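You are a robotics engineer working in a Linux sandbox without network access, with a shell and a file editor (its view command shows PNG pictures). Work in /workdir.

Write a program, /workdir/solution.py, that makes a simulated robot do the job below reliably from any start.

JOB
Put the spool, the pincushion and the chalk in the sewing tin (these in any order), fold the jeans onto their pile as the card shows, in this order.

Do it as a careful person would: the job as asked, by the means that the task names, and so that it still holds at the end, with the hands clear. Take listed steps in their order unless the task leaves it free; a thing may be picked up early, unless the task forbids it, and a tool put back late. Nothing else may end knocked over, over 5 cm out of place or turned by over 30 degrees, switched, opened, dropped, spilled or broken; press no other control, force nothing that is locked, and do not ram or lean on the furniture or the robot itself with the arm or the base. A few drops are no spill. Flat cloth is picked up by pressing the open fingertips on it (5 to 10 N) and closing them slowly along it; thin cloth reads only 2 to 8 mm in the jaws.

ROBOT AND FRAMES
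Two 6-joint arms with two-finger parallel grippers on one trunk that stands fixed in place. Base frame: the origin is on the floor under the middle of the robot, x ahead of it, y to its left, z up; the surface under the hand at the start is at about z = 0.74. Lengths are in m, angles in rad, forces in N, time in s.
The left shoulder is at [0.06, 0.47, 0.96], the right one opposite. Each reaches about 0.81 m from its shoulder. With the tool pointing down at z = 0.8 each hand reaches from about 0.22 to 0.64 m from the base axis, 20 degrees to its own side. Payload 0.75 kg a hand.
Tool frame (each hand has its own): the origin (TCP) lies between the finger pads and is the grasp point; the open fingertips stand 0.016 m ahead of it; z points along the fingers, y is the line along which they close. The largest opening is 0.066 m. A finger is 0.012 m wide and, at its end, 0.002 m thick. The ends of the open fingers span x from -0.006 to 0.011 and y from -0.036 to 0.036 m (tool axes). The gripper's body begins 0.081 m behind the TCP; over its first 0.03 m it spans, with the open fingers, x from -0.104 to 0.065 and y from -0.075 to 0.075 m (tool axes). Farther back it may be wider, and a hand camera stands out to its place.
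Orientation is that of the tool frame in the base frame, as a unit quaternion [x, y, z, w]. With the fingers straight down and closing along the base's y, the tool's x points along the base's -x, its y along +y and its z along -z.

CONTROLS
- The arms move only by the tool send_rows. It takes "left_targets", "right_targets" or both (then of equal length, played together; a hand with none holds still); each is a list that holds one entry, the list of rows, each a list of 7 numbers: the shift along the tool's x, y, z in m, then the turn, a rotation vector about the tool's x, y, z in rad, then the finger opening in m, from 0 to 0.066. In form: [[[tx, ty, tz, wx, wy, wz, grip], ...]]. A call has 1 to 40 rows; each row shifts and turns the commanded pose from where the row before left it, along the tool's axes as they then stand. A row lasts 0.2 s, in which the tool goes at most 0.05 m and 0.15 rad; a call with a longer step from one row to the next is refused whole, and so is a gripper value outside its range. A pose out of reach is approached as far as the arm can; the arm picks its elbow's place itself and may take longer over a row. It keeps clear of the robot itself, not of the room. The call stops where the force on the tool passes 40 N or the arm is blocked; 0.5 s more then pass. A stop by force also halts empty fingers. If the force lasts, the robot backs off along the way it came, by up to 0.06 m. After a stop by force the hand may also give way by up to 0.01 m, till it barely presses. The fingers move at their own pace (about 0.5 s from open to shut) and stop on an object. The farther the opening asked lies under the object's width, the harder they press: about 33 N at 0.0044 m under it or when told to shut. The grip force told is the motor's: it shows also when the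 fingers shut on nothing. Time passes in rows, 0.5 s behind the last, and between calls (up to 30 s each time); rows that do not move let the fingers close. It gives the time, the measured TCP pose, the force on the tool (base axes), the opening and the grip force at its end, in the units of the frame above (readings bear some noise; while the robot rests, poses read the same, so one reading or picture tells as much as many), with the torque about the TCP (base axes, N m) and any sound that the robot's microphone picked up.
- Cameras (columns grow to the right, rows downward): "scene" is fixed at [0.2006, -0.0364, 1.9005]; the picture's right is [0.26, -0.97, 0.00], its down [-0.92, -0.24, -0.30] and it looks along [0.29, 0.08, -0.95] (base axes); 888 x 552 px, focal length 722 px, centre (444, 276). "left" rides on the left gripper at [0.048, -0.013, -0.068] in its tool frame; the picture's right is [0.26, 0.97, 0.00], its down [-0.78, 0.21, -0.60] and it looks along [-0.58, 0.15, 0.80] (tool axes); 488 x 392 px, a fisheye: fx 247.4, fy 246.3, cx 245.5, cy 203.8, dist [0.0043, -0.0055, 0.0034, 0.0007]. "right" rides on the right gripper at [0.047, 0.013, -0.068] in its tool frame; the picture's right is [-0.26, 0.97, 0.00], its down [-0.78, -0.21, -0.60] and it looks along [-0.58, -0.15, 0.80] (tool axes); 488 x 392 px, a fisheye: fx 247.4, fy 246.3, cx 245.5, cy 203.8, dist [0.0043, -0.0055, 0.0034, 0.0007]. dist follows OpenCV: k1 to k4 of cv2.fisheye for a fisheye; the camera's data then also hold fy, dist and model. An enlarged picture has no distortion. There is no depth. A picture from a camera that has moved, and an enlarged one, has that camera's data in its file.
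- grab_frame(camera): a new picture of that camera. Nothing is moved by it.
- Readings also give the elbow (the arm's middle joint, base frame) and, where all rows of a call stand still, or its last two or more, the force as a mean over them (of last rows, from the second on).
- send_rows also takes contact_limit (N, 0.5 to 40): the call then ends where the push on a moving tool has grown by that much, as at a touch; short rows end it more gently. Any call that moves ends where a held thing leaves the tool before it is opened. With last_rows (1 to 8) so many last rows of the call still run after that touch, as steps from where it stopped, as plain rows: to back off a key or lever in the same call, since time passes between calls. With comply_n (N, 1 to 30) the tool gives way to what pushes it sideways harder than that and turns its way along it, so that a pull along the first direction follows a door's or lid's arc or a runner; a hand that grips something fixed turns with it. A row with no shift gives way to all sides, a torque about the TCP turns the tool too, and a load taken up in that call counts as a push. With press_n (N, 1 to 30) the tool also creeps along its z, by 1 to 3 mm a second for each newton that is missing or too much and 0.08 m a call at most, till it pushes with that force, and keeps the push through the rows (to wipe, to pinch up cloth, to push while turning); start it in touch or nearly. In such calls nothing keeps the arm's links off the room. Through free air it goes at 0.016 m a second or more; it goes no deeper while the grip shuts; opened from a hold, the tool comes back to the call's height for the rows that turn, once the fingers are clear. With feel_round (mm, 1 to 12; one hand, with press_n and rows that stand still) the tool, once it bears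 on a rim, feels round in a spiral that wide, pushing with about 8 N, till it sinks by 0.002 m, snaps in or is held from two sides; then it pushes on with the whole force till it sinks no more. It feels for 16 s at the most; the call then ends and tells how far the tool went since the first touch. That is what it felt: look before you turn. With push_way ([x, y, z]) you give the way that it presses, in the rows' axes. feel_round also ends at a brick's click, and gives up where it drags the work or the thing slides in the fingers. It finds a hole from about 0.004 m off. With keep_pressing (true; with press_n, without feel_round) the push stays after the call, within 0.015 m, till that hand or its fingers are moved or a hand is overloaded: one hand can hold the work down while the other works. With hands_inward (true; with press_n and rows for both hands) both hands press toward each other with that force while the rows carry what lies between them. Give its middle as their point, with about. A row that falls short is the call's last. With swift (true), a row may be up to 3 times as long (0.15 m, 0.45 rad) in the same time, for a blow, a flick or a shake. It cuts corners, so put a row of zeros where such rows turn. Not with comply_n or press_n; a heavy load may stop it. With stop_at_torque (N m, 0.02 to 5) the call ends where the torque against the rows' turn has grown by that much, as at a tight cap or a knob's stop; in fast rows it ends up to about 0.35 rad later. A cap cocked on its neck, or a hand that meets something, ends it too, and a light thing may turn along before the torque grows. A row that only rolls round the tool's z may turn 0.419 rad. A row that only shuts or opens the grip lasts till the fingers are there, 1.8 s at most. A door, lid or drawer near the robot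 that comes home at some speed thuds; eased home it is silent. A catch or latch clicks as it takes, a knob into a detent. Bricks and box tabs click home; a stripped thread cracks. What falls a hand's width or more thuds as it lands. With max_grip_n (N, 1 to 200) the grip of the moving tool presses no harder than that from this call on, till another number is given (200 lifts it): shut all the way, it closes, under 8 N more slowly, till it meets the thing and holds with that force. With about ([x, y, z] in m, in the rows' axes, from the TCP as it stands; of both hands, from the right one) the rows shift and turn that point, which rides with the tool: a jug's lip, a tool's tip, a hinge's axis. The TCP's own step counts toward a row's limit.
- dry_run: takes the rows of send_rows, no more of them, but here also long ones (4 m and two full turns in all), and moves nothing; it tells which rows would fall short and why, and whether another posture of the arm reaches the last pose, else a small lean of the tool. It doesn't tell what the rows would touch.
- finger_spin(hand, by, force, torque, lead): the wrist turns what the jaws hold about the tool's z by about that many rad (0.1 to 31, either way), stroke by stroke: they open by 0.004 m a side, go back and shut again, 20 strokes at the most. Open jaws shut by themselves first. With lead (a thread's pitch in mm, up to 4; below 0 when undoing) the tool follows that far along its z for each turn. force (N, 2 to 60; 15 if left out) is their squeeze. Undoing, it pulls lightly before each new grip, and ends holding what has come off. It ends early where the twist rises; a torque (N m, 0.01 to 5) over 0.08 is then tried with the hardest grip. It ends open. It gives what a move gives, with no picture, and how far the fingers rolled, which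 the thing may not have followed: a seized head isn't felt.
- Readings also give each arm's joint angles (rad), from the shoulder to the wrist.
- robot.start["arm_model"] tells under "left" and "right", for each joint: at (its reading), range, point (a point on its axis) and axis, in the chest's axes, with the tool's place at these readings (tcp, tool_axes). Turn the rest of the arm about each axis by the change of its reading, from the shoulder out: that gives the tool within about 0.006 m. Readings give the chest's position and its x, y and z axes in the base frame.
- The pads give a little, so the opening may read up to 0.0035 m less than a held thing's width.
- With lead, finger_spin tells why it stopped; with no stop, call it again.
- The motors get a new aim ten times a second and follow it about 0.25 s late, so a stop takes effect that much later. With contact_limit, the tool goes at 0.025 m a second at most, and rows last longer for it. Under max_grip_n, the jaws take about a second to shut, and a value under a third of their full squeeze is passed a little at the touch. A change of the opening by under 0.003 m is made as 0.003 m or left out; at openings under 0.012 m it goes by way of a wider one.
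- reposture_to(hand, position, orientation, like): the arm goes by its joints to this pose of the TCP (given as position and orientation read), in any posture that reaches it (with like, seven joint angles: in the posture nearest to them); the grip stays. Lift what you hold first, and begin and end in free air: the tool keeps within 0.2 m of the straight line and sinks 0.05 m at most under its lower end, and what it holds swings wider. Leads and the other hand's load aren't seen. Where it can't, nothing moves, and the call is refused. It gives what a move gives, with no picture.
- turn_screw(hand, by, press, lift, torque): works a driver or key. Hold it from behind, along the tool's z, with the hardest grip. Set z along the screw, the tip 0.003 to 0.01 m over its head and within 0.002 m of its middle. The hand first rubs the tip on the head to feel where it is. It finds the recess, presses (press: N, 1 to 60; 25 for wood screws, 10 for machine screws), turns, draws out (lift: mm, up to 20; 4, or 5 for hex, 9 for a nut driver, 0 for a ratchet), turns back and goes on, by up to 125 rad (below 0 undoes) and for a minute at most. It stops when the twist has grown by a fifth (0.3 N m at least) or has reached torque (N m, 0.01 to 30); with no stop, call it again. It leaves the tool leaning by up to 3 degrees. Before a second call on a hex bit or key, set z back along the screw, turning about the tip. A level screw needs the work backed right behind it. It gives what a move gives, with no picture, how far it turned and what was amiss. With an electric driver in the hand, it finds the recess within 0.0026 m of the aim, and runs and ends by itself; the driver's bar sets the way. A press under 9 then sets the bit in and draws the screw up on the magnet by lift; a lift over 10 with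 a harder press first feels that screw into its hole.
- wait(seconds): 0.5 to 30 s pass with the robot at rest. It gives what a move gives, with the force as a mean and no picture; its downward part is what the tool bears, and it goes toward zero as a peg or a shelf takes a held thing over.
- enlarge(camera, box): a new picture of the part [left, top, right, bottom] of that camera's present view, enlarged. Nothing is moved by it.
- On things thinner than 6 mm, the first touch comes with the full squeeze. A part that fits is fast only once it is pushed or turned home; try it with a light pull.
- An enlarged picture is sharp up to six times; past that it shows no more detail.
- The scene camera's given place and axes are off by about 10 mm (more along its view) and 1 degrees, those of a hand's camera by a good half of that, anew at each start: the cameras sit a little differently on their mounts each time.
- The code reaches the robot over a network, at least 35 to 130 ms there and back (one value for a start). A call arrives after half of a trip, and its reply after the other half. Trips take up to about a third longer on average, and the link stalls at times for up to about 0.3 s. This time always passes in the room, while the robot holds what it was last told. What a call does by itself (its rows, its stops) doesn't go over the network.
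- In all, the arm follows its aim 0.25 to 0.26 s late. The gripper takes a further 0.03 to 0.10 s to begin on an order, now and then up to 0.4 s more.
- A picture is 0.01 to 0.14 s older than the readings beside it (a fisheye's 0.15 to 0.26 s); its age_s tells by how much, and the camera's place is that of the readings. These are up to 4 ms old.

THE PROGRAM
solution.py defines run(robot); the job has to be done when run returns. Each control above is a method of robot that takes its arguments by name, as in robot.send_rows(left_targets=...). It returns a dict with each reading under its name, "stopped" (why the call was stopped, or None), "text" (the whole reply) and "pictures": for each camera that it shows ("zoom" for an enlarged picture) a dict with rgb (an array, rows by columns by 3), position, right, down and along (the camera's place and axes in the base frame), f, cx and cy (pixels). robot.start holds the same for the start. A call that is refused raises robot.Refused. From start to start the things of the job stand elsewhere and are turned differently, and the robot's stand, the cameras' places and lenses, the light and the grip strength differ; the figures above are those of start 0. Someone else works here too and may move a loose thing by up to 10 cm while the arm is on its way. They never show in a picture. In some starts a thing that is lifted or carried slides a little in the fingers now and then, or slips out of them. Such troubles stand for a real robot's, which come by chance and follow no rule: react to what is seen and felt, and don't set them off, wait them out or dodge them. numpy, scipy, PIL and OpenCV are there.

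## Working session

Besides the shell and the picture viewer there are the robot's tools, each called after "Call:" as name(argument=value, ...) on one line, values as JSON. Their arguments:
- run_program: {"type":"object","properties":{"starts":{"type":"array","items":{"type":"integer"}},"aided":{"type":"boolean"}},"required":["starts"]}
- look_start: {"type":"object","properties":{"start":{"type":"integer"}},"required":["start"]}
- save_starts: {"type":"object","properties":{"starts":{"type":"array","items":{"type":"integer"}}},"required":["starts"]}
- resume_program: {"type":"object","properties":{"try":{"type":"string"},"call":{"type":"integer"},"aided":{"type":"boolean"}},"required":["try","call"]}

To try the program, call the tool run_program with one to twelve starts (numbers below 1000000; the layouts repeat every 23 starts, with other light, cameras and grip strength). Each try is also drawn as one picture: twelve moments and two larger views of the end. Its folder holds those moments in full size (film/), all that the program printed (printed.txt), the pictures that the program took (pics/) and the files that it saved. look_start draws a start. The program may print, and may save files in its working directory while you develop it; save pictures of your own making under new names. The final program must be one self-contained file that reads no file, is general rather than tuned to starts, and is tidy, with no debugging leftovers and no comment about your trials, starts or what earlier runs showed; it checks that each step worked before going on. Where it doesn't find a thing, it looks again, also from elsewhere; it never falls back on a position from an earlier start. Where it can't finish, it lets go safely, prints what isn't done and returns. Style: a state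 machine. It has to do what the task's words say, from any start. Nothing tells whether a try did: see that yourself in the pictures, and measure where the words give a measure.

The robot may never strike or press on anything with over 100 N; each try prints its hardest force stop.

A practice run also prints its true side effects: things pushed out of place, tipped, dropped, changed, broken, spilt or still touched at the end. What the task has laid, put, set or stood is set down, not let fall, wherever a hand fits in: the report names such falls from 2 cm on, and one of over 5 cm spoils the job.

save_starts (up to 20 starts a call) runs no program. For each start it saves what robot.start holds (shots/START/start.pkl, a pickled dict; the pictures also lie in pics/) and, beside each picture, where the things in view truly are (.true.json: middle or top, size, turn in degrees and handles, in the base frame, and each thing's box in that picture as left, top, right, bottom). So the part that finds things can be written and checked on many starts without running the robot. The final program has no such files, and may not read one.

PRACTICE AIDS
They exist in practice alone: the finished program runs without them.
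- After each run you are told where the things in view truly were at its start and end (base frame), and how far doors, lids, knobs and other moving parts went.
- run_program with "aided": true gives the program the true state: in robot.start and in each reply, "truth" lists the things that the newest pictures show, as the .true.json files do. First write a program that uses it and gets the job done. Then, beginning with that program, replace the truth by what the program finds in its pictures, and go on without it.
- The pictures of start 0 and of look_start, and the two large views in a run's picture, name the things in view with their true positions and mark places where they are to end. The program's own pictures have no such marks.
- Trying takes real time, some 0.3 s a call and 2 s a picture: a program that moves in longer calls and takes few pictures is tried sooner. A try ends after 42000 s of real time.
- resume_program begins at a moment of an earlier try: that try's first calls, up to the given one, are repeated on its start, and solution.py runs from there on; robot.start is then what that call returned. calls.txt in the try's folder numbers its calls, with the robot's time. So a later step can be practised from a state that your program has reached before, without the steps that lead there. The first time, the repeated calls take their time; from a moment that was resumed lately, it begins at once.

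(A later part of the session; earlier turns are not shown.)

```bash
cd /workdir && cat dev/p1_base.py dev/p2*.py
```

```text
"""Stow the sewing things in their tin, then fold the jeans onto their pile.

The job runs as a state machine (see Job). The arms first calibrate themselves on the outline of
the spread jeans; from then on all places are in the frame that this calibration gives, in metres.
"""
from collections import Counter

import cv2
import numpy as np
from scipy import ndimage
from scipy.optimize import least_squares
from scipy.spatial.transform import Rotation

# ---------------------------------------------------------------- the robot and the things

SIDES = ("left", "right")
OUTWARD = {"left": 1.0, "right": -1.0}
TABLE = 0.74
OPEN = 0.066
TIP = np.array([0.0025, 0.0, 0.016])         # middle between the fingertips, in the tool frame
TIP_CORNERS = np.array([[0.008, -0.0338, 0.016], [0.008, 0.0338, 0.016]])
# One finger as a wedge, in the tool frame, with its pad at y = 0.
FINGER = np.array([(x, y, z) for z in np.linspace(-0.07, 0.018, 6)
                   for x in (-0.003 + 0.3 * (z - 0.034), 0.013 + 0.15 * (0.018 - z))
                   for y in (-0.002, 0.005 + 0.5 * (0.018 - z))])
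UPPER_ARM, FOREARM, HAND = np.array([0.06, 0.0, 0.3]), 0.3, 0.1997
UP = np.array([0.0, 0.0, 1.0])
NEAREST = 0.232                              # a low hand keeps this far ahead, off the robot's stand

# One half of the spread jeans: u across from the centre line, v along from the hems.
HALF = np.array([
    (0.0, 0.4765), (0.0105, 0.4695), (0.0185, 0.4565), (0.023, 0.4315), (0.0315, 0.3855),
    (0.039, 0.3435), (0.0485, 0.29), (0.0575, 0.224), (0.0665, 0.15), (0.0745, 0.085),
    (0.0825, 0.0), (0.188, 0.0), (0.187, 0.05), (0.1835, 0.115), (0.1795, 0.2), (0.178, 0.255),
    (0.1795, 0.32), (0.182, 0.37), (0.1825, 0.4565), (0.1785, 0.4665), (0.1685, 0.48),
    (0.1685, 0.4955), (0.1585, 0.5395), (0.152, 0.5595), (0.138, 0.5935), (0.127, 0.614),
    (0.125, 0.6255), (0.1255, 0.644), (0.0, 0.644)])
SPREAD = np.vstack([HALF, HALF[-2:0:-1] * [-1, 1]])
LENGTH = 0.644
CLOTH_MIDDLE, CLOTH_EDGE_RADIUS = TABLE + 0.0045, 0.0035


class Failed(Exception):
    """A step that did not work and cannot be made good."""


# ---------------------------------------------------------------- geometry

def turn(vector):
    return cv2.Rodrigues(np.asarray(vector, float))[0]


def turn_between(a, b):
    """The rotation vector, in the axes of a, that takes a to b."""
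    return Rotation.from_matrix(a.T @ b).as_rotvec()


def about_y(angle):
    c, s = np.cos(angle), np.sin(angle)
    return np.array([[c, 0, s], [0, 1, 0], [-s, 0, c]])


def about_z(angle):
    c, s = np.cos(angle), np.sin(angle)
    return np.array([[c, -s, 0], [s, c, 0], [0, 0, 1]])


def unit(vector):
    return vector / (np.linalg.norm(vector, axis=-1, keepdims=True) + 1e-12)


def heading(vector):
    return float(np.degrees(np.arctan2(vector[1], vector[0])))


def direction(degrees):
    return np.array([np.cos(np.radians(degrees)), np.sin(np.radians(degrees))])


def wrap(degrees, period=360.0):
    return (degrees + period / 2) % period - period / 2


def at_height(xy, z):
    xy = np.asarray(xy, float)[..., :2]
    return np.concatenate([xy, np.full_like(xy[..., :1], z)], -1)


def leaning(lean, toward):
    x, y = direction(toward)
    return turn(np.radians(lean) * np.array([y, -x, 0.0]))


def pointing_down(yaw=0.0, lean=0.0, toward=0.0):
    """Tool axes with the camera looking along `yaw` and the fingers leaning along `toward`."""
    return leaning(lean, toward) @ about_z(np.radians(yaw)) @ np.diag([-1.0, 1.0, -1.0])


class Frame:
    """Flat coordinates on the table: an origin and the heading of the first axis."""

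    def __init__(self, origin, yaw):
        self.origin, self.yaw = np.array(origin[:2], float), float(yaw)
        self.axes = about_z(np.radians(yaw))[:2, :2]

    def out(self, local):
        return np.asarray(local, float) @ self.axes.T + self.origin

    def into(self, world):
        return (np.asarray(world, float)[..., :2] - self.origin) @ self.axes


def nearest_on_outline(outline, points, normals):
    """Foot, outward normal and distance of the nearest side that faces the same way as each point."""
    sides = np.roll(outline, -1, 0) - outline
    facing = unit(sides[:, ::-1] * [1, -1])
    share = np.clip(((points[:, None] - outline) * sides).sum(-1) / (sides ** 2).sum(1), 0, 1)
    feet = outline + share[..., None] * sides
    distance = np.linalg.norm(points[:, None] - feet, axis=-1) + (normals @ facing.T < 0.6)
    side, index = distance.argmin(1), np.arange(len(points))
    return feet[index, side], facing[side], distance[index, side]


# ---------------------------------------------------------------- pictures

class View:
    """A picture with its lens and its place."""

    def __init__(self, picture):
        self.rgb = np.asarray(picture["rgb"])
        self.place = np.array(picture["position"], float)
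        u, _, vt = np.linalg.svd(np.array([picture[k] for k in ("right", "down", "along")], float).T)
        self.axes = u @ vt
        self.focal = np.array([picture["f"], picture.get("fy", picture["f"])], float)
        self.centre = np.array([picture["cx"], picture["cy"]], float) - 0.5
        self.fisheye = picture["dist"] if picture.get("model") == "fisheye" else None
        self.smooth = cv2.GaussianBlur(self.rgb.astype(np.float32), (0, 0), 0.8)
        red, green, blue = np.moveaxis(self.smooth, -1, 0)
        self.blueness = (blue - red) / (blue + red + 30)
        self.redness = (red - green) / (red + green + 10)
        self.yellowness = (green - blue) / (green + blue + 10)
        self.light = self.smooth.mean(-1)
        self.clear = np.ones(self.light.shape, bool)
        self.joints = None

    def _stretch(self, angle):
        return 1 + sum(k * angle ** (2 * i + 2) for i, k in enumerate(self.fisheye))

    def rays(self, pixels):
        """Unit rays in the camera's own axes."""
        flat = (np.asarray(pixels, float) - self.centre) / self.focal
        if self.fisheye is None:
            return unit(np.concatenate([flat, np.ones_like(flat[..., :1])], -1))
        radius = angle = np.linalg.norm(flat, axis=-1, keepdims=True) + 1e-12
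        for _ in range(3):
            angle = radius / self._stretch(angle)
        return np.concatenate([flat / radius * np.sin(angle), np.cos(angle)], -1)

    def pixels(self, rays):
        if self.fisheye is None:
            return rays[..., :2] / np.maximum(rays[..., 2:], 1e-3) * self.focal + self.centre
        radius = np.linalg.norm(rays[..., :2], axis=-1, keepdims=True) + 1e-12
        angle = np.minimum(np.arctan2(radius, rays[..., 2:]), 1.6)
        return rays[..., :2] / radius * angle * self._stretch(angle) * self.focal + self.centre

    def project(self, points):
        return self.pixels((np.asarray(points, float) - self.place) @ self.axes)

    def onto(self, pixels, z):
        """Where the pixels' rays meet the level z."""
        return meet_level(self.place, self.rays(pixels) @ self.axes.T, z)

    def sample(self, image, pixels, outside=0.0):
        where = [pixels[..., 1], pixels[..., 0]]
        return ndimage.map_coordinates(np.asarray(image, np.float32), where, order=1, cval=outside)

    def hide(self, points):
        """Leave out the part of the picture that a convex body covers."""
        hull = cv2.convexHull(self.project(points).astype(np.int32))
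        self.clear = self.clear & (cv2.fillConvexPoly(np.zeros(self.clear.shape, np.uint8), hull, 1) == 0)

    def cloth_edges(self, count=260):
        """Pixels where denim meets the bare table, and the way out of the denim at each."""
        contours = cv2.findContours((self.blueness > 0).astype(np.uint8), cv2.RETR_LIST,
                                    cv2.CHAIN_APPROX_NONE)[0]
        pixels = np.concatenate([np.zeros((0, 2))] + [c[::2, 0] for c in contours if len(c) > 40])
        slope_y, slope_x = np.gradient(cv2.GaussianBlur(self.blueness, (0, 0), 1.5))
        normals = -unit(np.stack([self.sample(slope_x, pixels), self.sample(slope_y, pixels)], -1))
        across = pixels[:, None] + np.arange(-5, 5.1, 0.5)[:, None] * normals[:, None]
        profile = self.sample(self.blueness, across)
        inner, outer = profile[:, :3].mean(1), profile[:, -3:].mean(1)
        good = (inner > 0.04) & (outer < -0.04) & (inner - outer > 0.12)
        good &= self.sample(self.light * self.clear, across).min(1, initial=255) > 35
        share = np.clip((profile - outer[:, None]) / (inner - outer + 1e-6)[:, None], 0, 1)
        pixels = pixels + (share.sum(1) * 0.5 - 5.25)[:, None] * normals
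        keep = np.flatnonzero(good)[::max(1, round(good.sum() / count))]
        return pixels[keep], normals[keep]


def meet_level(place, rays, z):
    return place[:2] + rays[..., :2] * (z - place[2]) / np.minimum(rays[..., 2:], -1e-3)


class Edges:
    """The denim's edges in one view, kept as rays so that the view's place can be refined."""

    def __init__(self, view, count=260):
        pixels, normals = view.cloth_edges(count)
        self.view = view
        self.rays = view.rays(pixels)
        self.beside = view.rays(pixels + 2 * normals[:, ::-1] * [1, -1])

    def on_level(self, place, axes, z):
        """Points, outward normals, the outline's bulge seen at this slant, and the error expected."""
        rays = self.rays @ axes.T
        points = meet_level(place, rays, z)
        normals = unit(meet_level(place, self.beside @ axes.T, z) - points)[:, ::-1] * [1, -1]
        steep = np.maximum(-rays[:, 2], 0.05)
        slant = np.abs((normals * rays[:, :2]).sum(1)) / steep
        bulge = CLOTH_EDGE_RADIUS * (np.hypot(1, slant) - 1)
        pixel = (place[2] - z) / steep / self.view.focal[0]
        error = 0.0005 + 0.7 * pixel * np.hypot(1, slant) + 0.001 * slant + (steep < 0.33)
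        return points - normals * bulge[:, None], normals, error


# ---------------------------------------------------------------- an arm and its calibration

class Arm:
    """Kinematics of one arm: as its motors read it, and as it truly stands."""

    # joint offsets, base shift, base tilt, tool shift, camera shift, camera turn
    SPREAD_OF_ERRORS = np.repeat([0.025, 0.003, 0.005, 0.003, 0.0055, 0.009], [6, 3, 2, 3, 3, 3])
    FRICTION = np.array([0.002, 0.012, 0.0085, 0.0, 0.0037, 0.0])   # how far a moving joint trails
    SOFTNESS = 0.0085                                               # of shoulder and elbow, rad per N m

    def __init__(self, side, start):
        self.side = side
        self.shoulder = np.array([0.06, 0.47 * OUTWARD[side], 0.96])
        self.errors = np.zeros(len(self.SPREAD_OF_ERRORS))
        self.grip = OPEN
        self.lag = np.zeros(6)
        self.fingers = None
        place, axes = self.forward(self.joints(start))
        view = View(start["pictures"][side])
        self.mount = axes.T @ (view.place - place), axes.T @ view.axes

    def joints(self, reply):
        mirror = -OUTWARD[self.side]
        return np.array(reply[self.side + "_joint angles"])[[0, 1, 3, 4, 5, 6]] * [mirror, 1, 1, mirror, 1, mirror]

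    def forward(self, joints):
        axes = about_z(joints[0]) @ about_y(joints[1])
        place = self.shoulder + axes @ UPPER_ARM
        axes = axes @ about_y(joints[2])
        place = place + FOREARM * axes[:, 2]
        axes = axes @ about_z(joints[3]) @ about_y(joints[4]) @ about_z(joints[5])
        return place + HAND * axes[:, 2], axes

    def inverse(self, place, axes):
        wrist = place - HAND * axes[:, 2] - self.shoulder
        upper, crook = np.linalg.norm(UPPER_ARM), np.arctan2(UPPER_ARM[0], UPPER_ARM[2])
        bend = np.arccos(np.clip((wrist @ wrist - upper ** 2 - FOREARM ** 2) / (2 * upper * FOREARM), -1, 1))
        swing = np.arctan2(wrist[1], wrist[0])
        raise_ = (np.arctan2(np.hypot(*wrist[:2]), wrist[2]) - crook
                  - np.arctan2(FOREARM * np.sin(bend), upper + FOREARM * np.cos(bend)))
        rest = (about_z(swing) @ about_y(raise_ + bend + crook)).T @ axes
        return np.array([swing, raise_, bend + crook, np.arctan2(rest[1, 2], rest[0, 2]),
                         np.arccos(np.clip(rest[2, 2], -1, 1)), np.arctan2(rest[2, 1], -rest[2, 0])])

    def feel_lag(self, reply):
        """Learn from the force reading how far shoulder and elbow stand from their aims."""
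        joints = self.joints(reply)
        place, axes = self.forward(joints)
        wrist, plane = place - HAND * axes[:, 2] - self.shoulder, about_z(joints[0])
        levers = np.array([wrist, wrist - plane @ about_y(joints[1]) @ UPPER_ARM])
        self.lag[1:3] = self.SOFTNESS * np.cross(levers, reply[self.side + "_ft_force"]) @ plane[:, 1]

    def aim(self, joints):
        """The pose that the motors are told, for the arm to sag and trail onto these readings."""
        forearm = np.sin(joints[1] + joints[2])
        sag = [0, 0.011 * (np.sin(joints[1] + 0.2) + forearm), 0.006 * forearm, 0, 0, 0]
        return self.forward(joints - sag - self.lag)

    def _base(self, errors):
        return turn([errors[9], errors[10], 0.0])

    def tool(self, joints, errors=None):
        """The true pose of the TCP at these readings."""
        errors = self.errors if errors is None else errors
        place, axes = self.forward(joints + errors[:6])
        base = self._base(errors)
        return self.shoulder + errors[6:9] + base @ (place + axes @ errors[11:14] - self.shoulder), base @ axes

    def camera_on_tool(self, errors):
        return self.mount[0] + errors[14:17], turn(errors[17:20]) @ self.mount[1]

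    def camera(self, joints, errors=None):
        errors = self.errors if errors is None else errors
        place, axes = self.tool(joints, errors)
        shift, turned = self.camera_on_tool(errors)
        return place + axes @ shift, axes @ turned

    def readings_for(self, tip, axes):
        """The joint readings at which the fingertips truly have this pose."""
        base = self._base(self.errors)
        place = self.shoulder + base.T @ (tip - axes @ (TIP + self.errors[11:14]) - self.shoulder - self.errors[6:9])
        return self.inverse(place, base.T @ axes) - self.errors[:6]

    def reaches(self, tip, axes):
        joints = self.readings_for(tip, axes)
        return joints[1] < 1.17 and joints[2] > 0.48 and joints[4] < 2.12

    def outward(self, point):
        return heading(np.asarray(point)[:2] - self.shoulder[:2])

    def within_reach(self, tip, axes, most=60):
        """These axes, leaned away from the shoulder by as little as the reach needs."""
        for lean in np.arange(0, most, 1.0):
            leaned = leaning(lean, self.outward(tip)) @ axes
            if self.reaches(tip, leaned):
                return leaned
        raise Failed(f"a place is out of the {self.side} arm's reach")

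    def find_fingers(self, views):
        """Mask the open fingers, the dark parts common to all views; give their tips' corners."""
        light = np.median([view.light for view in views], 0)
        probe = views[0]
        seen = lambda point: probe.pixels((np.asarray(point) - self.mount[0]) @ self.mount[1])
< truncated lines 329-335 >
... dark = np.percentile(light[root[1] - 12:root[1] + 13, root[0] - 12:root[0] + 13], 60)
            levels.append((min(dark, np.percentile(window, 8) * 1.5 + 10) + np.percentile(window, 70)) / 2)
            labels = ndimage.label(window < levels[-1])[0]
            sizes = np.bincount(labels.ravel())[1:]
            if not len(sizes):
                raise Failed(f"the {self.side} camera does not show its fingers")
            points = np.argwhere(labels == sizes.argmax() + 1)[:, ::-1]
            reach = points @ way
            corners.append(points[reach > reach.max() - 0.8].mean(0) + [left, top])
        self.fingers = ndimage.binary_dilation(ndimage.binary_opening(light < min(levels), iterations=2), iterations=3)
        return probe.rays(np.array(corners))


def place_outline(outline, points, normals, centres, yaws):
    """Among the given poses, the frame in which the outline lies on most of the edge points."""
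    cell, corner = 0.004, outline.min(0) - 0.06
    shape = np.ceil((outline.max(0) + 0.06 - corner) / cell).astype(int)
    grid = corner + cell * (np.indices(shape).reshape(2, -1).T + 0.5)
    fit = np.array([np.clip(1 - nearest_on_outline(outline, grid, np.tile(direction(45 * k), (len(grid), 1)))[2] / 0.03, 0, 1)
                    for k in range(8)]).reshape(8, *shape)
    middle = (outline.min(0) + outline.max(0)) / 2
    best = (-1.0, None)
    for yaw in yaws:
        axes = Frame((0, 0), yaw).axes
        local = normals @ axes
        sector = np.round(np.arctan2(local[:, 1], local[:, 0]) / (np.pi / 4)).astype(int) % 8
        cells = (((points - centres[:, None]) @ axes + middle - corner) / cell).astype(int)
        score = fit[sector, np.clip(cells[..., 0], 0, shape[0] - 1), np.clip(cells[..., 1], 0, shape[1] - 1)].sum(1)
        if score.max() > best[0]:
            best = score.max(), Frame(centres[score.argmax()] - axes @ middle, yaw)
    return best[1]


def solve(misfits, values, associate, gates):
    """Robust Gauss-Newton: `associate` pairs the edges anew within each gate, `misfits` weighs them."""
    for gate in gates:
        pairs = associate(values, gate)
        base, robust = misfits(values, pairs)
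        slopes = np.array([(misfits(values + 1e-5 * step, pairs)[0] - base) / 1e-5 for step in np.eye(len(values))]).T
        change = np.zeros(len(values))
        for _ in range(4):
            weight = np.where(robust, (1 + ((base + slopes @ change) / (gate * 150)) ** 2) ** -0.5, 1.0)
            change = -np.linalg.lstsq(slopes * weight[:, None], base * weight, rcond=None)[0]
        values = values + change
    return values, associate(values, gates[-1])


def pair_edges(edges, place, axes, jeans, gate):
    points, normals, error = edges.on_level(place, axes, CLOTH_MIDDLE)
    feet, facing, distance = nearest_on_outline(SPREAD, jeans.into(points), normals @ jeans.axes)
    near = (distance < gate + 2 * error) & (error < 0.01)
    bulge = points - meet_level(place, edges.rays @ axes.T, CLOTH_MIDDLE)
    return edges.rays[near], (feet - bulge @ jeans.axes)[near], facing[near], 2.5 * error[near]


def edge_misfits(pairs, place, axes, jeans):
    rays, feet, facing, error = pairs
    return ((jeans.into(meet_level(place, rays @ axes.T, CLOTH_MIDDLE)) - feet) * facing).sum(1) / error


GATES = (0.045, 0.035, 0.025, 0.018, 0.012, 0.008, 0.005, 0.004, 0.003)


def calibrate_arms(arms, views):
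    """Fit both arms' errors and the jeans' frame to the views; give the frame and the share that fits."""
    corners = {arm.side: arm.find_fingers(views[arm.side]) for arm in arms}
    for arm in arms:
        for view in views[arm.side]:
            view.clear = ~arm.fingers
    edges = [(k, Edges(view)) for k, arm in enumerate(arms) for view in views[arm.side]]
    seen = [e.on_level(*arms[k].camera(e.view.joints, 0 * arms[k].errors), CLOTH_MIDDLE) for k, e in edges]
    points, normals, error = (np.concatenate(part) for part in zip(*seen))
    sure = np.flatnonzero(error < 0.006)
    if len(sure) < 400:
        return None, 0.0
    sure = sure[::len(sure) // 400]
    centres = np.mgrid[0.28:0.62:0.012, -0.22:0.22:0.012].reshape(2, -1).T
    rough = place_outline(SPREAD, points[sure], normals[sure], centres, np.arange(-30, 31, 3))
    spread = Arm.SPREAD_OF_ERRORS

    def unpack(values):
        return values[:-3].reshape(2, -1), Frame(values[-3:-1], np.degrees(values[-1]))

    def associate(values, gate):
        errors, jeans = unpack(values)
        return [pair_edges(e, *arms[k].camera(e.view.joints, errors[k]), jeans, gate) for k, e in edges]

    def misfits(values, pairs):
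        errors, jeans = unpack(values)
        parts = [edge_misfits(p, *arms[k].camera(e.view.joints, errors[k]), jeans) for (k, e), p in zip(edges, pairs)]
        loose = sum(map(len, parts))
        for arm, error in zip(arms, errors):
            shift, axes = arm.camera_on_tool(error)
            parts += [(unit((TIP_CORNERS - shift) @ axes) - corners[arm.side]).ravel() / 0.004, error / spread]
        parts = np.concatenate(parts)
        return parts, np.arange(len(parts)) < loose

    values = np.r_[np.zeros(2 * len(spread)), rough.origin, np.radians(rough.yaw)]
    values, pairs = solve(misfits, values, associate, GATES)
    errors, jeans = unpack(values)
    shares = []
    for k, arm in enumerate(arms):
        arm.errors = errors[k]
        for view in views[arm.side]:
            view.place, view.axes = arm.camera(view.joints)
        own = [(e, p) for (j, e), p in zip(edges, pairs) if j == k]
        shares.append(sum(len(p[0]) for _, p in own) / max(1, sum(len(e.rays) for e, _ in own)))
    return jeans, min(shares)


def calibrate_scene(view, jeans):
    """The fixed camera's true place and axes, or None if it sees too little of the jeans."""
    edges = Edges(view, 700)
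    pose = lambda values: (view.place + values[:3], turn(values[3:]) @ view.axes)

    def misfits(values, pairs):
        parts = np.r_[edge_misfits(pairs, *pose(values), jeans), values / np.repeat([0.012, 0.018], 3)]
        return parts, np.arange(len(parts)) < len(parts) - 6

    values, pairs = solve(misfits, np.zeros(6), lambda v, gate: pair_edges(edges, *pose(v), jeans, gate), GATES)
    return pose(values) if len(pairs[0]) > 150 else None


def find_spread(views, guess):
    """The frame of the spread jeans, near the guess, and the share of their edges that fits it."""
    edges = [Edges(view, 400) for view in views]
    seen = [e.on_level(e.view.place, e.view.axes, CLOTH_MIDDLE) for e in edges]
    points, normals, error = (np.concatenate(part) for part in zip(*seen))
    points, normals = points[error < 0.006], normals[error < 0.006]
    if len(points) < 150:
        return guess, 0.0
    centres = guess.out((0, LENGTH / 2)) + np.mgrid[-0.12:0.121:0.012, -0.12:0.121:0.012].reshape(2, -1).T
    rough = place_outline(SPREAD, points[::2], normals[::2], centres, guess.yaw + np.arange(-15, 16, 3))
    frame = lambda values: Frame(values[:2], np.degrees(values[2]))

    def associate(values, gate):
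        return [pair_edges(e, e.view.place, e.view.axes, frame(values), gate) for e in edges]

    def misfits(values, pairs):
        parts = np.concatenate([edge_misfits(p, e.view.place, e.view.axes, frame(values)) for e, p in zip(edges, pairs)])
        return parts, np.ones(len(parts), bool)

    jeans = frame(solve(misfits, np.r_[rough.origin, np.radians(rough.yaw)], associate, GATES[2:-2])[0])
    local = jeans.into(points)
    own = (np.abs(local[:, 0]) < 0.25) & (local[:, 1] > -0.015) & (local[:, 1] < LENGTH + 0.05)
    distance = nearest_on_outline(SPREAD, local[own], normals[own] @ jeans.axes)[2]
    return jeans, float(np.mean(distance < 0.012)) if own.sum() > 100 else 0.0


# ---------------------------------------------------------------- moving and looking

class Body:
    """The robot, moved by the true poses of its fingertips: (tip, axes, opening) for each row."""

    def __init__(self, robot):
        self.robot, self.reply = robot, robot.start
        self.arms = {side: Arm(side, robot.start) for side in SIDES}
        self.scene_pose = None

    def pose(self, side):
        arm = self.arms[side]
        place, axes = arm.tool(arm.joints(self.reply))
        return place + axes @ TIP, axes

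    def width(self, side):
        return self.reply[side + "_gripper_width"]

    def line(self, side, tip=None, axes=None, grip=None, step=0.04, rows=1, start=None):
        """A straight path of at least so many rows, leaned wherever the reach needs it."""
        arm = self.arms[side]
        tip_from, axes_from = self.pose(side) if start is None else start[:2]
        tip = tip_from if tip is None else np.asarray(tip, float)
        if grip is None:
            grip = arm.grip if start is None else start[2]
        twist = turn_between(axes_from, axes_from if axes is None else arm.within_reach(tip, axes))
        rows = int(np.ceil(max(rows, np.linalg.norm(tip - tip_from) / step, np.linalg.norm(twist) / 0.135)))
        path = []
        for share in np.arange(1, rows + 1) / rows:
            point = tip_from + share * (tip - tip_from)
            path.append((point, arm.within_reach(point, axes_from @ turn(share * twist)), grip))
        return path

    def _aims(self, side, path, pressing):
        """What the motors are told along a path. A pressing arm keeps the lag that it has."""
        arm = self.arms[side]
        arm.feel_lag(self.reply)
        before = arm.joints(self.reply)
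        aims = [(*arm.aim(before), arm.grip)]
        for tip, axes, grip in path:
            joints = arm.readings_for(tip, axes)
            if not pressing:
                arm.lag = np.clip(arm.lag - 5 * wrap(joints - before, 2 * np.pi), -arm.FRICTION, arm.FRICTION)
            aims.append((*arm.aim(joints), grip))
            before = joints
        return aims

    def follow(self, paths, **options):
        """Play the hands' paths together; give the reason if the robot stopped short."""
        count = max(map(len, paths.values()))
        poses, rows = {}, {side: [] for side in paths}
        for side, path in paths.items():
            poses[side] = self._aims(side, path, "press_n" in options)
            poses[side] += poses[side][-1:] * (count - len(path))
        for k in range(count):
            steps = {side: (p[k + 1][0] - p[k][0], turn_between(p[k][1], p[k + 1][1])) for side, p in poses.items()}
            parts = int(max(max(np.linalg.norm(s) / 0.0498, np.linalg.norm(t) / 0.1495) for s, t in steps.values())) + 1
            for side, (shift, twist) in steps.items():
                for part in range(parts):
                    axes = poses[side][k][1] @ turn(twist * part / parts)
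                    grip = np.clip(poses[side][k + 1][2], 0.0, OPEN)
                    rows[side].append([float(x) for x in (*axes.T @ shift / parts, *twist / parts, grip)])
        for first in range(0, max(map(len, rows.values())), 40):
            batch = {side + "_targets": [r[first:first + 40]] for side, r in rows.items()}
            self.reply = self.robot.send_rows(**batch, **options)
            for side, r in rows.items():
                self.arms[side].grip = r[first:first + 40][-1][-1]
            if self.reply["stopped"]:
                return self.reply["stopped"]
        return None

    def route(self, side, stops, step=0.04):
        """Straight lines through the stops, each (tip, axes, opening) with None for what stays."""
        path = []
        for stop in stops:
            path += self.line(side, *stop, step=step, start=path[-1] if path else None)
        return path

    def move(self, goals, step=0.04, **options):
        """Straight moves to {side: (tip, axes, opening)}; None keeps a part as it is."""
        return self.follow({side: self.line(side, *goal, step=step) for side, goal in goals.items()}, **options)

    def settle(self, side, tip, axes=None, tolerance=0.0025):
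        """Make up for what the soft joints have left of the way to this place."""
        for _ in range(2):
            if np.linalg.norm(self.pose(side)[0] - tip) > tolerance:
                self.follow({side: self.line(side, tip, axes, rows=2)})

    def grip(self, side, opening, **options):
        """Open or shut the fingers where they are."""
        self.reply = self.robot.send_rows(**{side + "_targets": [[[0.0] * 6 + [float(opening)]] * 2]}, **options)
        self.arms[side].grip = opening

    def look(self, camera):
        view = View(self.robot.grab_frame(camera=camera)["pictures"][camera])
        if camera in self.arms:
            arm = self.arms[camera]
            view.joints = arm.joints(self.reply)
            view.place, view.axes = arm.camera(view.joints)
            if arm.fingers is not None and self.width(camera) > OPEN - 0.003:
                view.clear = ~arm.fingers
            else:
                view.clear = ~ndimage.binary_dilation(ndimage.binary_opening(view.light < 15, iterations=3), iterations=4)
                place, axes = arm.tool(view.joints)
                for side in (-1, 1):
                    view.hide(place + (FINGER + (0, self.width(camera) / 2, 0)) * (1, side, 1) @ axes.T)
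        elif self.scene_pose is not None:
            view.place, view.axes = self.scene_pose
        return view

    def above(self, side, point, height=0.24, yaw=None):
        """The hand's pose for its camera to see the point from above, between the fingers."""
        arm = self.arms[side]
        yaw = arm.outward(point) if yaw is None else yaw
        camera = at_height(np.asarray(point)[:2] - 0.2 * height * direction(yaw), TABLE + height)
        leans = [(lean, yaw) for lean in range(-10, 12, 2)] + [(lean, arm.outward(point)) for lean in range(0, 60, 2)]
        for lean, toward in leans:
            axes = pointing_down(yaw, lean, toward)
            tip = camera + axes @ (TIP - arm.mount[0])
            if arm.reaches(tip, axes):
                break
        return tip, axes

    def look_from(self, goals):
        """Go to the poses, let the arms come to rest and take a picture with each hand."""
        paths = {side: self.line(side, tip, axes, OPEN, step=0.044) for side, (tip, axes) in goals.items()}
        self.follow({side: path + path[-1:] for side, path in paths.items()})
        return {side: self.look(side) for side in goals}


# Poses for calibrating, for the left hand (mirrored for the right): tip, yaw, lean, lean's heading.
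SURVEY = (
    ((0.36, 0.42, 0.99), -5, 0, 0),
    ((0.33, 0.30, 0.98), -45, 15, 150),
    ((0.50, 0.38, 0.91), -100, 5, 0),
    ((0.52, 0.22, 0.90), -135, 22, -20),
    ((0.42, 0.16, 0.88), -70, 25, 20),
    ((0.33, 0.16, 0.97), 0, 20, -110),
    ((0.31, 0.17, 0.86), 15, 8, -60),
    ((0.42, 0.15, 0.90), 75, 12, -60),
    ((0.36, 0.24, 0.97), 20, 10, 200),
)


def survey_pose(side, tip, yaw, lean, toward):
    sign = OUTWARD[side]
    return np.array(tip) * [1, sign, 1], pointing_down(sign * yaw, lean, sign * toward)
```

```bash
cd /workdir && cat dev/p3_cloth.py dev/p4_things.py
```

```text
# ---------------------------------------------------------------- seeing cloth

def outer_edge(v):
    """How far the outer seam of the spread jeans lies from their centre line."""
    return np.interp(v, HALF[11:-1, 1], HALF[11:-1, 0])


def near_seam_shift(view, jeans, v):
    """By how much the near leg's outer seam, about v, lies across from where the frame has it."""
    points, normals, error = Edges(view, 600).on_level(view.place, view.axes, CLOTH_MIDDLE)
    local = jeans.into(points)
    shift = local[:, 0] + outer_edge(local[:, 1])
    good = ((normals @ jeans.axes)[:, 0] < -0.7) & (np.abs(shift) < 0.05) & (error < 0.006)
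    good &= (np.abs(local[:, 1] - v) < 0.14) & (local[:, 1] > 0.02) & (local[:, 1] < LENGTH - 0.04)
    return float(np.median(shift[good])) if good.sum() > 10 else 0.0


def denim_share(views, places):
    """At what share of these places on the table the views show denim, as far as they show them."""
    votes = []
    for view in views:
        pixels = view.project(at_height(places, CLOTH_MIDDLE))
        seen = view.sample(view.clear & (view.light > 25), pixels) > 0.99
        votes += list(view.sample(view.blueness, pixels)[seen] > 0.01)
    return float(np.mean(votes)) if votes else 0.0


class Footprint:
    """Where denim lies about the origin of a frame, on a grid, as far as all the views agree.

    Of several pieces it is the one that covers most of the grid's part `core` (in the frame's axes).
    """

    CELL = 0.002

    def __init__(self, views, frame, half, levels, core):
        self.frame = frame
        self.along, self.across = (np.arange(-h, h, self.CELL) + self.CELL / 2 for h in half)
        self.local = np.stack(np.meshgrid(self.along, self.across, indexing="ij"), -1)
        points = frame.out(self.local)
        filled = np.zeros(points.shape[:2], bool)
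        for z in levels:
            denim, bare = np.zeros((2, *filled.shape), bool)
            for view in views:
                pixels = view.project(at_height(points, z))
                seen = view.sample(view.clear & (view.light > 25), pixels) > 0.99
                blueness = view.sample(view.blueness, pixels)
                denim |= seen & (blueness > 0.01)
                bare |= seen & (blueness < -0.01)
            filled |= denim & ~bare
        labels = ndimage.label(ndimage.binary_opening(ndimage.binary_closing(filled, iterations=2), iterations=2))[0]
        chosen = np.argmax(np.bincount(labels[core(self.local)], minlength=2)[1:]) + 1
        self.mask = ndimage.binary_fill_holes(labels == chosen)

    def end(self):
        """The end of the cloth that faces along the frame: its middle, its heading and its width."""
        columns = self.mask.sum(0) > 8
        if columns.sum() < 20:
            return None
        reach = np.where(self.mask, self.along[:, None], -1.0).max(0)[columns] + self.CELL / 2
        across = self.across[columns]
        front = reach > np.percentile(reach, 80) - 0.022
        for _ in range(3):
            slope, offset = np.polyfit(across[front], reach[front], 1)
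            front = np.abs(reach - slope * across - offset) < 0.012
        low, high = across[front].min(), across[front].max()
        inner = front & (np.abs(across - (low + high) / 2) < 0.36 * (high - low))
        slope, offset = np.polyfit(across[inner], reach[inner], 1)
        middle = self.frame.out([offset + slope * (low + high) / 2, (low + high) / 2])
        return middle, self.frame.yaw - np.degrees(np.arctan(slope)), high - low + self.CELL

    def box(self, turns=np.arange(-15, 15.1, 0.5)):
        """The tightest rectangle about the cloth, turned from the frame by one of `turns`: frame and size."""
        rim = self.local[self.mask & ~ndimage.binary_erosion(self.mask)]
        if len(rim) < 50:
            return None
        spans = [np.percentile(Frame((0, 0), t).into(rim), [1, 99], axis=0) for t in turns]
        best = int(np.argmin([np.prod(high - low) for low, high in spans]))
        low, high = spans[best]
        middle = self.frame.out(Frame((0, 0), turns[best]).out((low + high) / 2))
        return Frame(middle, self.frame.yaw + turns[best]), high - low + self.CELL


# ---------------------------------------------------------------- handling cloth

EDGE_TOLERANCE = 0.019                       # as the card gives it
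# The hand's way while it drapes the hanging bundle: how far short of its end, to the side, and over the pile.
DRAPE = ((0.188, 0.014, 0.193), (0.158, 0.012, 0.183), (0.108, 0.006, 0.158), (0.058, 0.0, 0.113),
         (0.023, -0.004, 0.068), (0.0, -0.006, 0.026))


class Pinch:
    """A hold on all layers at an edge: one finger presses on the cloth, the other scoops from the table."""

    STAND_OFF = 0.010

    def __init__(self, arm, edge, inward, camera_side, depth, tilt, thickness, most_sink=0.02):
        self.side, self.tilt, self.thickness, self.most_sink = arm.side, np.radians(tilt), thickness, most_sink
        self.opening = min(OPEN, (depth + self.STAND_OFF) / np.cos(self.tilt))
        span = self.opening * np.cos(self.tilt)
        self.held = edge + direction(inward) * (span - self.STAND_OFF)
        stances = sorted((lean + 0.7 * abs(twist), lean, twist) for lean in range(0, 36, 2) for twist in range(-32, 33, 8))
        for _, lean, self.twist in stances:
            yaw = inward + self.twist + camera_side
            toward = yaw if abs(wrap(yaw - arm.outward(edge))) < 90 else yaw + 180
            self.axes = leaning(tilt, inward + self.twist) @ pointing_down(yaw, lean, toward)
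            self.way = direction(inward + self.twist)
            self.middle = self.held - self.way * span / 2
            if arm.reaches(at_height(self.middle + 0.008 * direction(arm.outward(edge)), TABLE - 0.004), self.axes):
                break
        else:
            raise Failed(f"an edge of the jeans is out of the {arm.side} arm's reach")
        self.lead = 0.002 + 0.009 * abs(self.way @ direction(arm.outward(edge)))

    def approach(self, body):
        rise = self.opening / 2 * np.sin(self.tilt)
        low = at_height(self.middle, TABLE + max(rise, self.thickness - rise) + 0.002)
        path = body.line(self.side, low + 0.05 * UP, self.axes, self.opening)
        return path + body.line(self.side, low, step=0.02, start=path[-1])

    def close(self, body):
        """Shut the fingers so that the inner one stays where it is and the outer one stays on the table."""
        tip, axes = body.pose(self.side)
        self.held = tip[:2] + self.way * self.opening / 2 * np.cos(self.tilt)
        travel = (self.opening - self.thickness / 2) / 2
        first = tip + at_height(self.way * self.lead, 0.0), axes, self.opening
        last = first[0] + at_height(self.way * (travel * np.cos(self.tilt) + 0.003), -travel * np.sin(self.tilt))
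        path = [first] + body.line(self.side, last, rows=6, start=first)
        path = [(at_height(point, max(point[2], tip[2] - self.most_sink)), axes, opening)
                for (point, axes, _), opening in zip(path, np.linspace(self.opening, 0.0, len(path)))]
        return path + path[-1:] * 2


def has_cloth(body, holds):
    return all(body.width(hold.side) > 0.001 for hold in holds)


def pinch(body, holds, press):
    """Take the holds together; tell whether each hand has cloth in it."""
    body.follow({hold.side: hold.approach(body) for hold in holds})
    show(body, 'near', [h.side for h in holds])  #D
    body.follow({hold.side: body.line(hold.side, rows=4) for hold in holds}, press_n=press, max_grip_n=200)
    show(body, 'press', [h.side for h in holds])  #D
    body.follow({hold.side: hold.close(body) for hold in holds}, press_n=press)
    show(body, 'pinch', [h.side for h in holds]); say('   held', [(h.held, h.twist) for h in holds])  #D
    return has_cloth(body, holds)


def let_go(body, ways, sweep=0.055, rise=0.0):
    """Open the fingers, stroke the edge that they held flat along {side: way}, and go up.

    A stiff edge springs flat by itself and a level stroke would drag it: there the stroke rises.
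    """
    paths = {}
    for side, way in ways.items():
        tip, axes = body.pose(side)
        paths[side] = [(tip - at_height(way * 0.004, 0.0), axes, 0.032 if body.width(side) < 0.009 else 0.046)]
    body.follow(paths)
    show(body, 'open', ways)  #D
    for side, way in ways.items():
        end = body.pose(side)[0] + at_height(way * sweep, rise)
        end[0] = max(end[0], NEAREST)
        paths[side] = body.route(side, [(end,), (end + 0.07 * UP,)], step=0.025)
    body.follow(paths)


def put_back(body, holds):
    """Lay what the fingers hold where they took it, and let go."""
    body.move({hold.side: (at_height(hold.held, TABLE + 0.008 + hold.thickness), hold.axes) for hold in holds}, step=0.025)
    let_go(body, {hold.side: -hold.way for hold in holds}, 0.035)


def arc(body, side, end, profile, axes, rows=None):
    """A path to above `end` through (share of the way, z) pairs, turning evenly into `axes`."""
    tip, axes_from = body.pose(side)
    shares, heights = np.array([(0.0, tip[2]), *profile]).T
    corners = np.c_[tip[:2] + shares[:, None] * (np.asarray(end)[:2] - tip[:2]), heights]
    lengths = np.r_[0, np.cumsum(np.linalg.norm(np.diff(corners, axis=0), axis=1))]
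    twist = turn_between(axes_from, axes)
    rows = rows or int(np.ceil(max(lengths[-1] / 0.034, np.linalg.norm(twist) / 0.13)))
    path = []
    for share in np.arange(1, rows + 1) / rows:
        point = np.array([np.interp(share * lengths[-1], lengths, corners[:, k]) for k in range(3)])
        path.append((point, body.arms[side].within_reach(point, axes_from @ turn(share * twist)), body.arms[side].grip))
    return path


# ---------------------------------------------------------------- seeing the small things

def ramp(values, low, high):
    return np.clip((values - low) / (high - low), 0, 1)


def rings(*levels):
    """Points of a round body, from (radius, z) pairs."""
    circle = np.array([direction(angle) for angle in range(0, 360, 20)])
    return np.concatenate([at_height(radius * circle, z) for radius, z in levels])


def block(length, width, height, corner=0.0):
    rim = np.array([np.sign(direction(a)) * ([length / 2 - corner, width / 2 - corner]) + corner * direction(a)
                    for a in range(10, 360, 18)])
    return np.concatenate([at_height(rim, 0.0), at_height(rim, height)])


class Shape:
    """One way that a thing can rest: convex parts, each coloured or not, and the height to grip it at."""

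    def __init__(self, parts, grip_height, is_round=False, rarity=0.0):
        self.parts, self.grip_height, self.is_round, self.rarity = parts, grip_height, is_round, rarity
        self.points = np.concatenate([points for points, _ in parts])
        self.height, self.size = self.points[:, 2].max(), np.ptp(self.points, axis=0).max()

    def on_its_side(self):
        radius = self.points[:, 0].max()
        parts = [(points[:, ::-1] + [-self.height / 2, 0, radius], coloured) for points, coloured in self.parts]
        return Shape(parts, radius, rarity=0.12)


SPOOL = Shape([(rings((0.017, 0.0), (0.017, 0.004)), False), (rings((0.0155, 0.004), (0.0155, 0.036)), True),
               (rings((0.017, 0.036), (0.017, 0.04)), False)], 0.018, is_round=True)
CUSHION = Shape([(rings((0.024, 0.0), (0.024, 0.013)), False),
                 (rings((0.022, 0.013), (0.022, 0.019), (0.018, 0.027), (0.009, 0.033)), True)], 0.008, is_round=True)
SHAPES = {
    "spool": [SPOOL, SPOOL.on_its_side()],
    "chalk": [Shape([(block(0.05, 0.032, 0.02), True)], 0.01),
              Shape([(block(0.05, 0.02, 0.032), True)], 0.014, rarity=0.06),
              Shape([(block(0.032, 0.02, 0.05), True)], 0.02, rarity=0.06)],
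    "pincushion": [CUSHION, CUSHION.on_its_side()],
    "tin": [Shape([(block(0.17, 0.115, 0.035, 0.012), True)], 0.0)],
}
# Each test takes redness, yellowness and light. In glare the red is clipped, so less of it is asked for.
COLOURS = {
    "spool": lambda red, yellow, light: (ramp(yellow, 0.23, 0.33) * ramp(red, 0.36, 0.28)
                                         * ramp(red + 0.04 * ramp(light, 170, 190), 0.02, 0.06)),
    "chalk": lambda red, yellow, light: (ramp(yellow, 0.06, 0.01) * ramp(red, 0.36, 0.3)
                                         * ramp(red + 0.045 * ramp(light, 225, 240) * (yellow < -0.003), 0.03, 0.07)),
    "pincushion": lambda red, yellow, light: ramp(red, -0.02, -0.08) * ramp(yellow, 0.01, 0.06),
    "tin": lambda red, yellow, light: ramp(red, 0.24, 0.32) * ramp(yellow, 0.22, 0.15),
}
THINGS = ("spool", "chalk", "pincushion")
TIN_INSIDE, TIN_FLOOR = np.array([0.082, 0.0545]), TABLE + 0.004
PILE_HALF, PILE_TOP = np.array([0.12, 0.093]), TABLE + 0.052


class Sighting:
    """A thing as it was seen: its shape, its frame, what it stands on and how well the picture fits."""

    def __init__(self, name, shape, frame, ground, fit=0.0):
        self.name, self.shape, self.frame, self.ground, self.fit = name, shape, frame, ground, fit
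        self.place = frame.origin

    def carried(self, before, after):
        """The same thing, moved along with a frame."""
        frame = Frame(after.out(before.into(self.place)), self.frame.yaw + after.yaw - before.yaw)
        return Sighting(self.name, self.shape, frame, self.ground, self.fit)

    def outline(self):
        return self.frame.out(self.shape.points[:, :2])

    def width_along(self, degrees):
        return float(np.ptp(self.outline() @ direction(degrees)))

    def drawn(self, view, window):
        """Its coloured part as the view would show it, within a window of the picture."""
        image = np.zeros(view.clear[window].shape, np.uint8)
        parts = [(np.c_[self.frame.out(points[:, :2]), points[:, 2] + self.ground], coloured)
                 for points, coloured in self.shape.parts]
        for points, coloured in sorted(parts, key=lambda part: -np.linalg.norm(part[0].mean(0) - view.place)):
            pixels = view.project(points) - [window[1].start, window[0].start]
            cv2.fillConvexPoly(image, cv2.convexHull(np.round(pixels * 8).astype(np.int32)), int(coloured), shift=3)
        return (image > 0) & view.clear[window]


def coloured_like(view, name):
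    return (COLOURS[name](view.redness, view.yellowness, view.light) > 0.5) & view.clear & (view.light > 25)


def covers_tin_floor(view, place):
    """Whether anything, standing or lying, hides the tin's floor at this place."""
    pixels = view.project(rings((0.006, 0.0), (0.012, 0.0)) + at_height(place, TIN_FLOOR + 0.015))
    return view.sample(view.clear & (view.light > 40) & ~coloured_like(view, "tin"), pixels).mean() > 0.6


def contrast(view, blob, window):
    """How sharply a patch's colour ends at its rim: a thing's does, a gleam's doesn't."""
    inner = blob & ~ndimage.binary_erosion(blob, iterations=4)
    outer = ndimage.binary_dilation(blob, iterations=4) & ~ndimage.binary_dilation(blob) & view.clear[window]
    if not outer.any():
        return 0.0
    return np.hypot(*[np.median(hue[window][inner]) - np.median(hue[window][outer]) for hue in (view.redness, view.yellowness)])


def fit_blob(view, name, blob, window, ground_at, known):
    """The resting pose of the thing whose picture matches this patch of its colour best.

    A sighting that is `known` stays if it matches nearly as well, or lies close by and matches fairly.
    """
    centre = lambda mask: np.argwhere(mask).mean(0)[::-1] + [window[1].start, window[0].start]
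    middle, best_of = centre(blob), lambda sightings: max(sightings, key=lambda s: s.fit)

    def rated(shape, place, yaw, ground):
        sighting = Sighting(name, shape, Frame(place, yaw), ground)
        drawn = sighting.drawn(view, window)
        sighting.fit = (drawn & blob).sum() / (drawn | blob).sum() - shape.rarity
        return sighting, drawn

    def centred(shape, yaw, ground):
        level = ground + shape.height / 2
        place = view.onto(middle, level)
        for _ in range(3):
            sighting, drawn = rated(shape, place, yaw, ground)
            if drawn.any():
                place = place + view.onto(middle, level) - view.onto(centre(drawn), level)
        return sighting

    def polished(best):
        steps = np.r_[np.eye(3), -np.eye(3)] * [1, 1, 0 if best.shape.is_round else 500]
        for size in np.tile(np.geomspace(0.35 * best.shape.size, 0.001, 9), 2):
            best = best_of([best] + [rated(best.shape, best.frame.out(size * step[:2]), best.frame.yaw + size * step[2],
                                           best.ground)[0] for step in steps])
        return best

    found = []
    for shape in SHAPES[name]:
        ground = ground_at(view, middle, shape.height / 2)
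        yaws = [0] if shape.is_round else range(0, 360 if name == "pincushion" else 180, 15)
        starts = sorted((centred(shape, yaw, ground) for yaw in yaws), key=lambda s: s.fit)
        found += [polished(start) for start in starts[-3 if name == "tin" else -1:]]
    best = best_of(found)
    if known:
        slack = 0.25 if np.linalg.norm(best.place - known.place) < 0.018 else 0.06
        if rated(known.shape, known.place, known.frame.yaw, known.ground)[0].fit > max(0.7, best.fit - slack):
            return known
    best.fit *= ramp(contrast(view, blob, window), 0.04, 0.11)
    return best


def spot(view, name, ground_at, farthest=0.6, known=None):
    """The best sighting of a thing in a view, or None."""
    labels = ndimage.label(ndimage.binary_opening(coloured_like(view, name)))[0]
    found = []
    for label, box in enumerate(ndimage.find_objects(labels), 1):
        pixels = np.argwhere(labels[box] == label)[:, ::-1] + [box[1].start, box[0].start]
        place = view.onto(pixels.mean(0), TABLE + 0.015)
        distance = np.linalg.norm(at_height(place, TABLE) - view.place)
        span = SHAPES[name][0].size / distance * view.focal[0]
        on_table = 0.15 < place[0] < 0.86 and abs(place[1]) < 0.8 and distance < farthest
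        if not on_table or not max(12, 0.06 * span ** 2) < len(pixels) < 2.5 * span ** 2:
            continue
        window = tuple(slice(max(0, int(side.start - span)), int(side.stop + span)) for side in box)
        blob = ndimage.binary_fill_holes(labels[window] == label)
        if name == "tin":
            hull = cv2.convexHull((pixels - [window[1].start, window[0].start]).astype(np.int32))
            blob = (cv2.fillConvexPoly(blob.astype(np.uint8), hull, 1) > 0) & view.clear[window]
        found.append(fit_blob(view, name, blob, window, ground_at, known))
    best = max(found, key=lambda s: s.fit, default=None)
    return best if best is not None and best.fit > 0.4 else None
```

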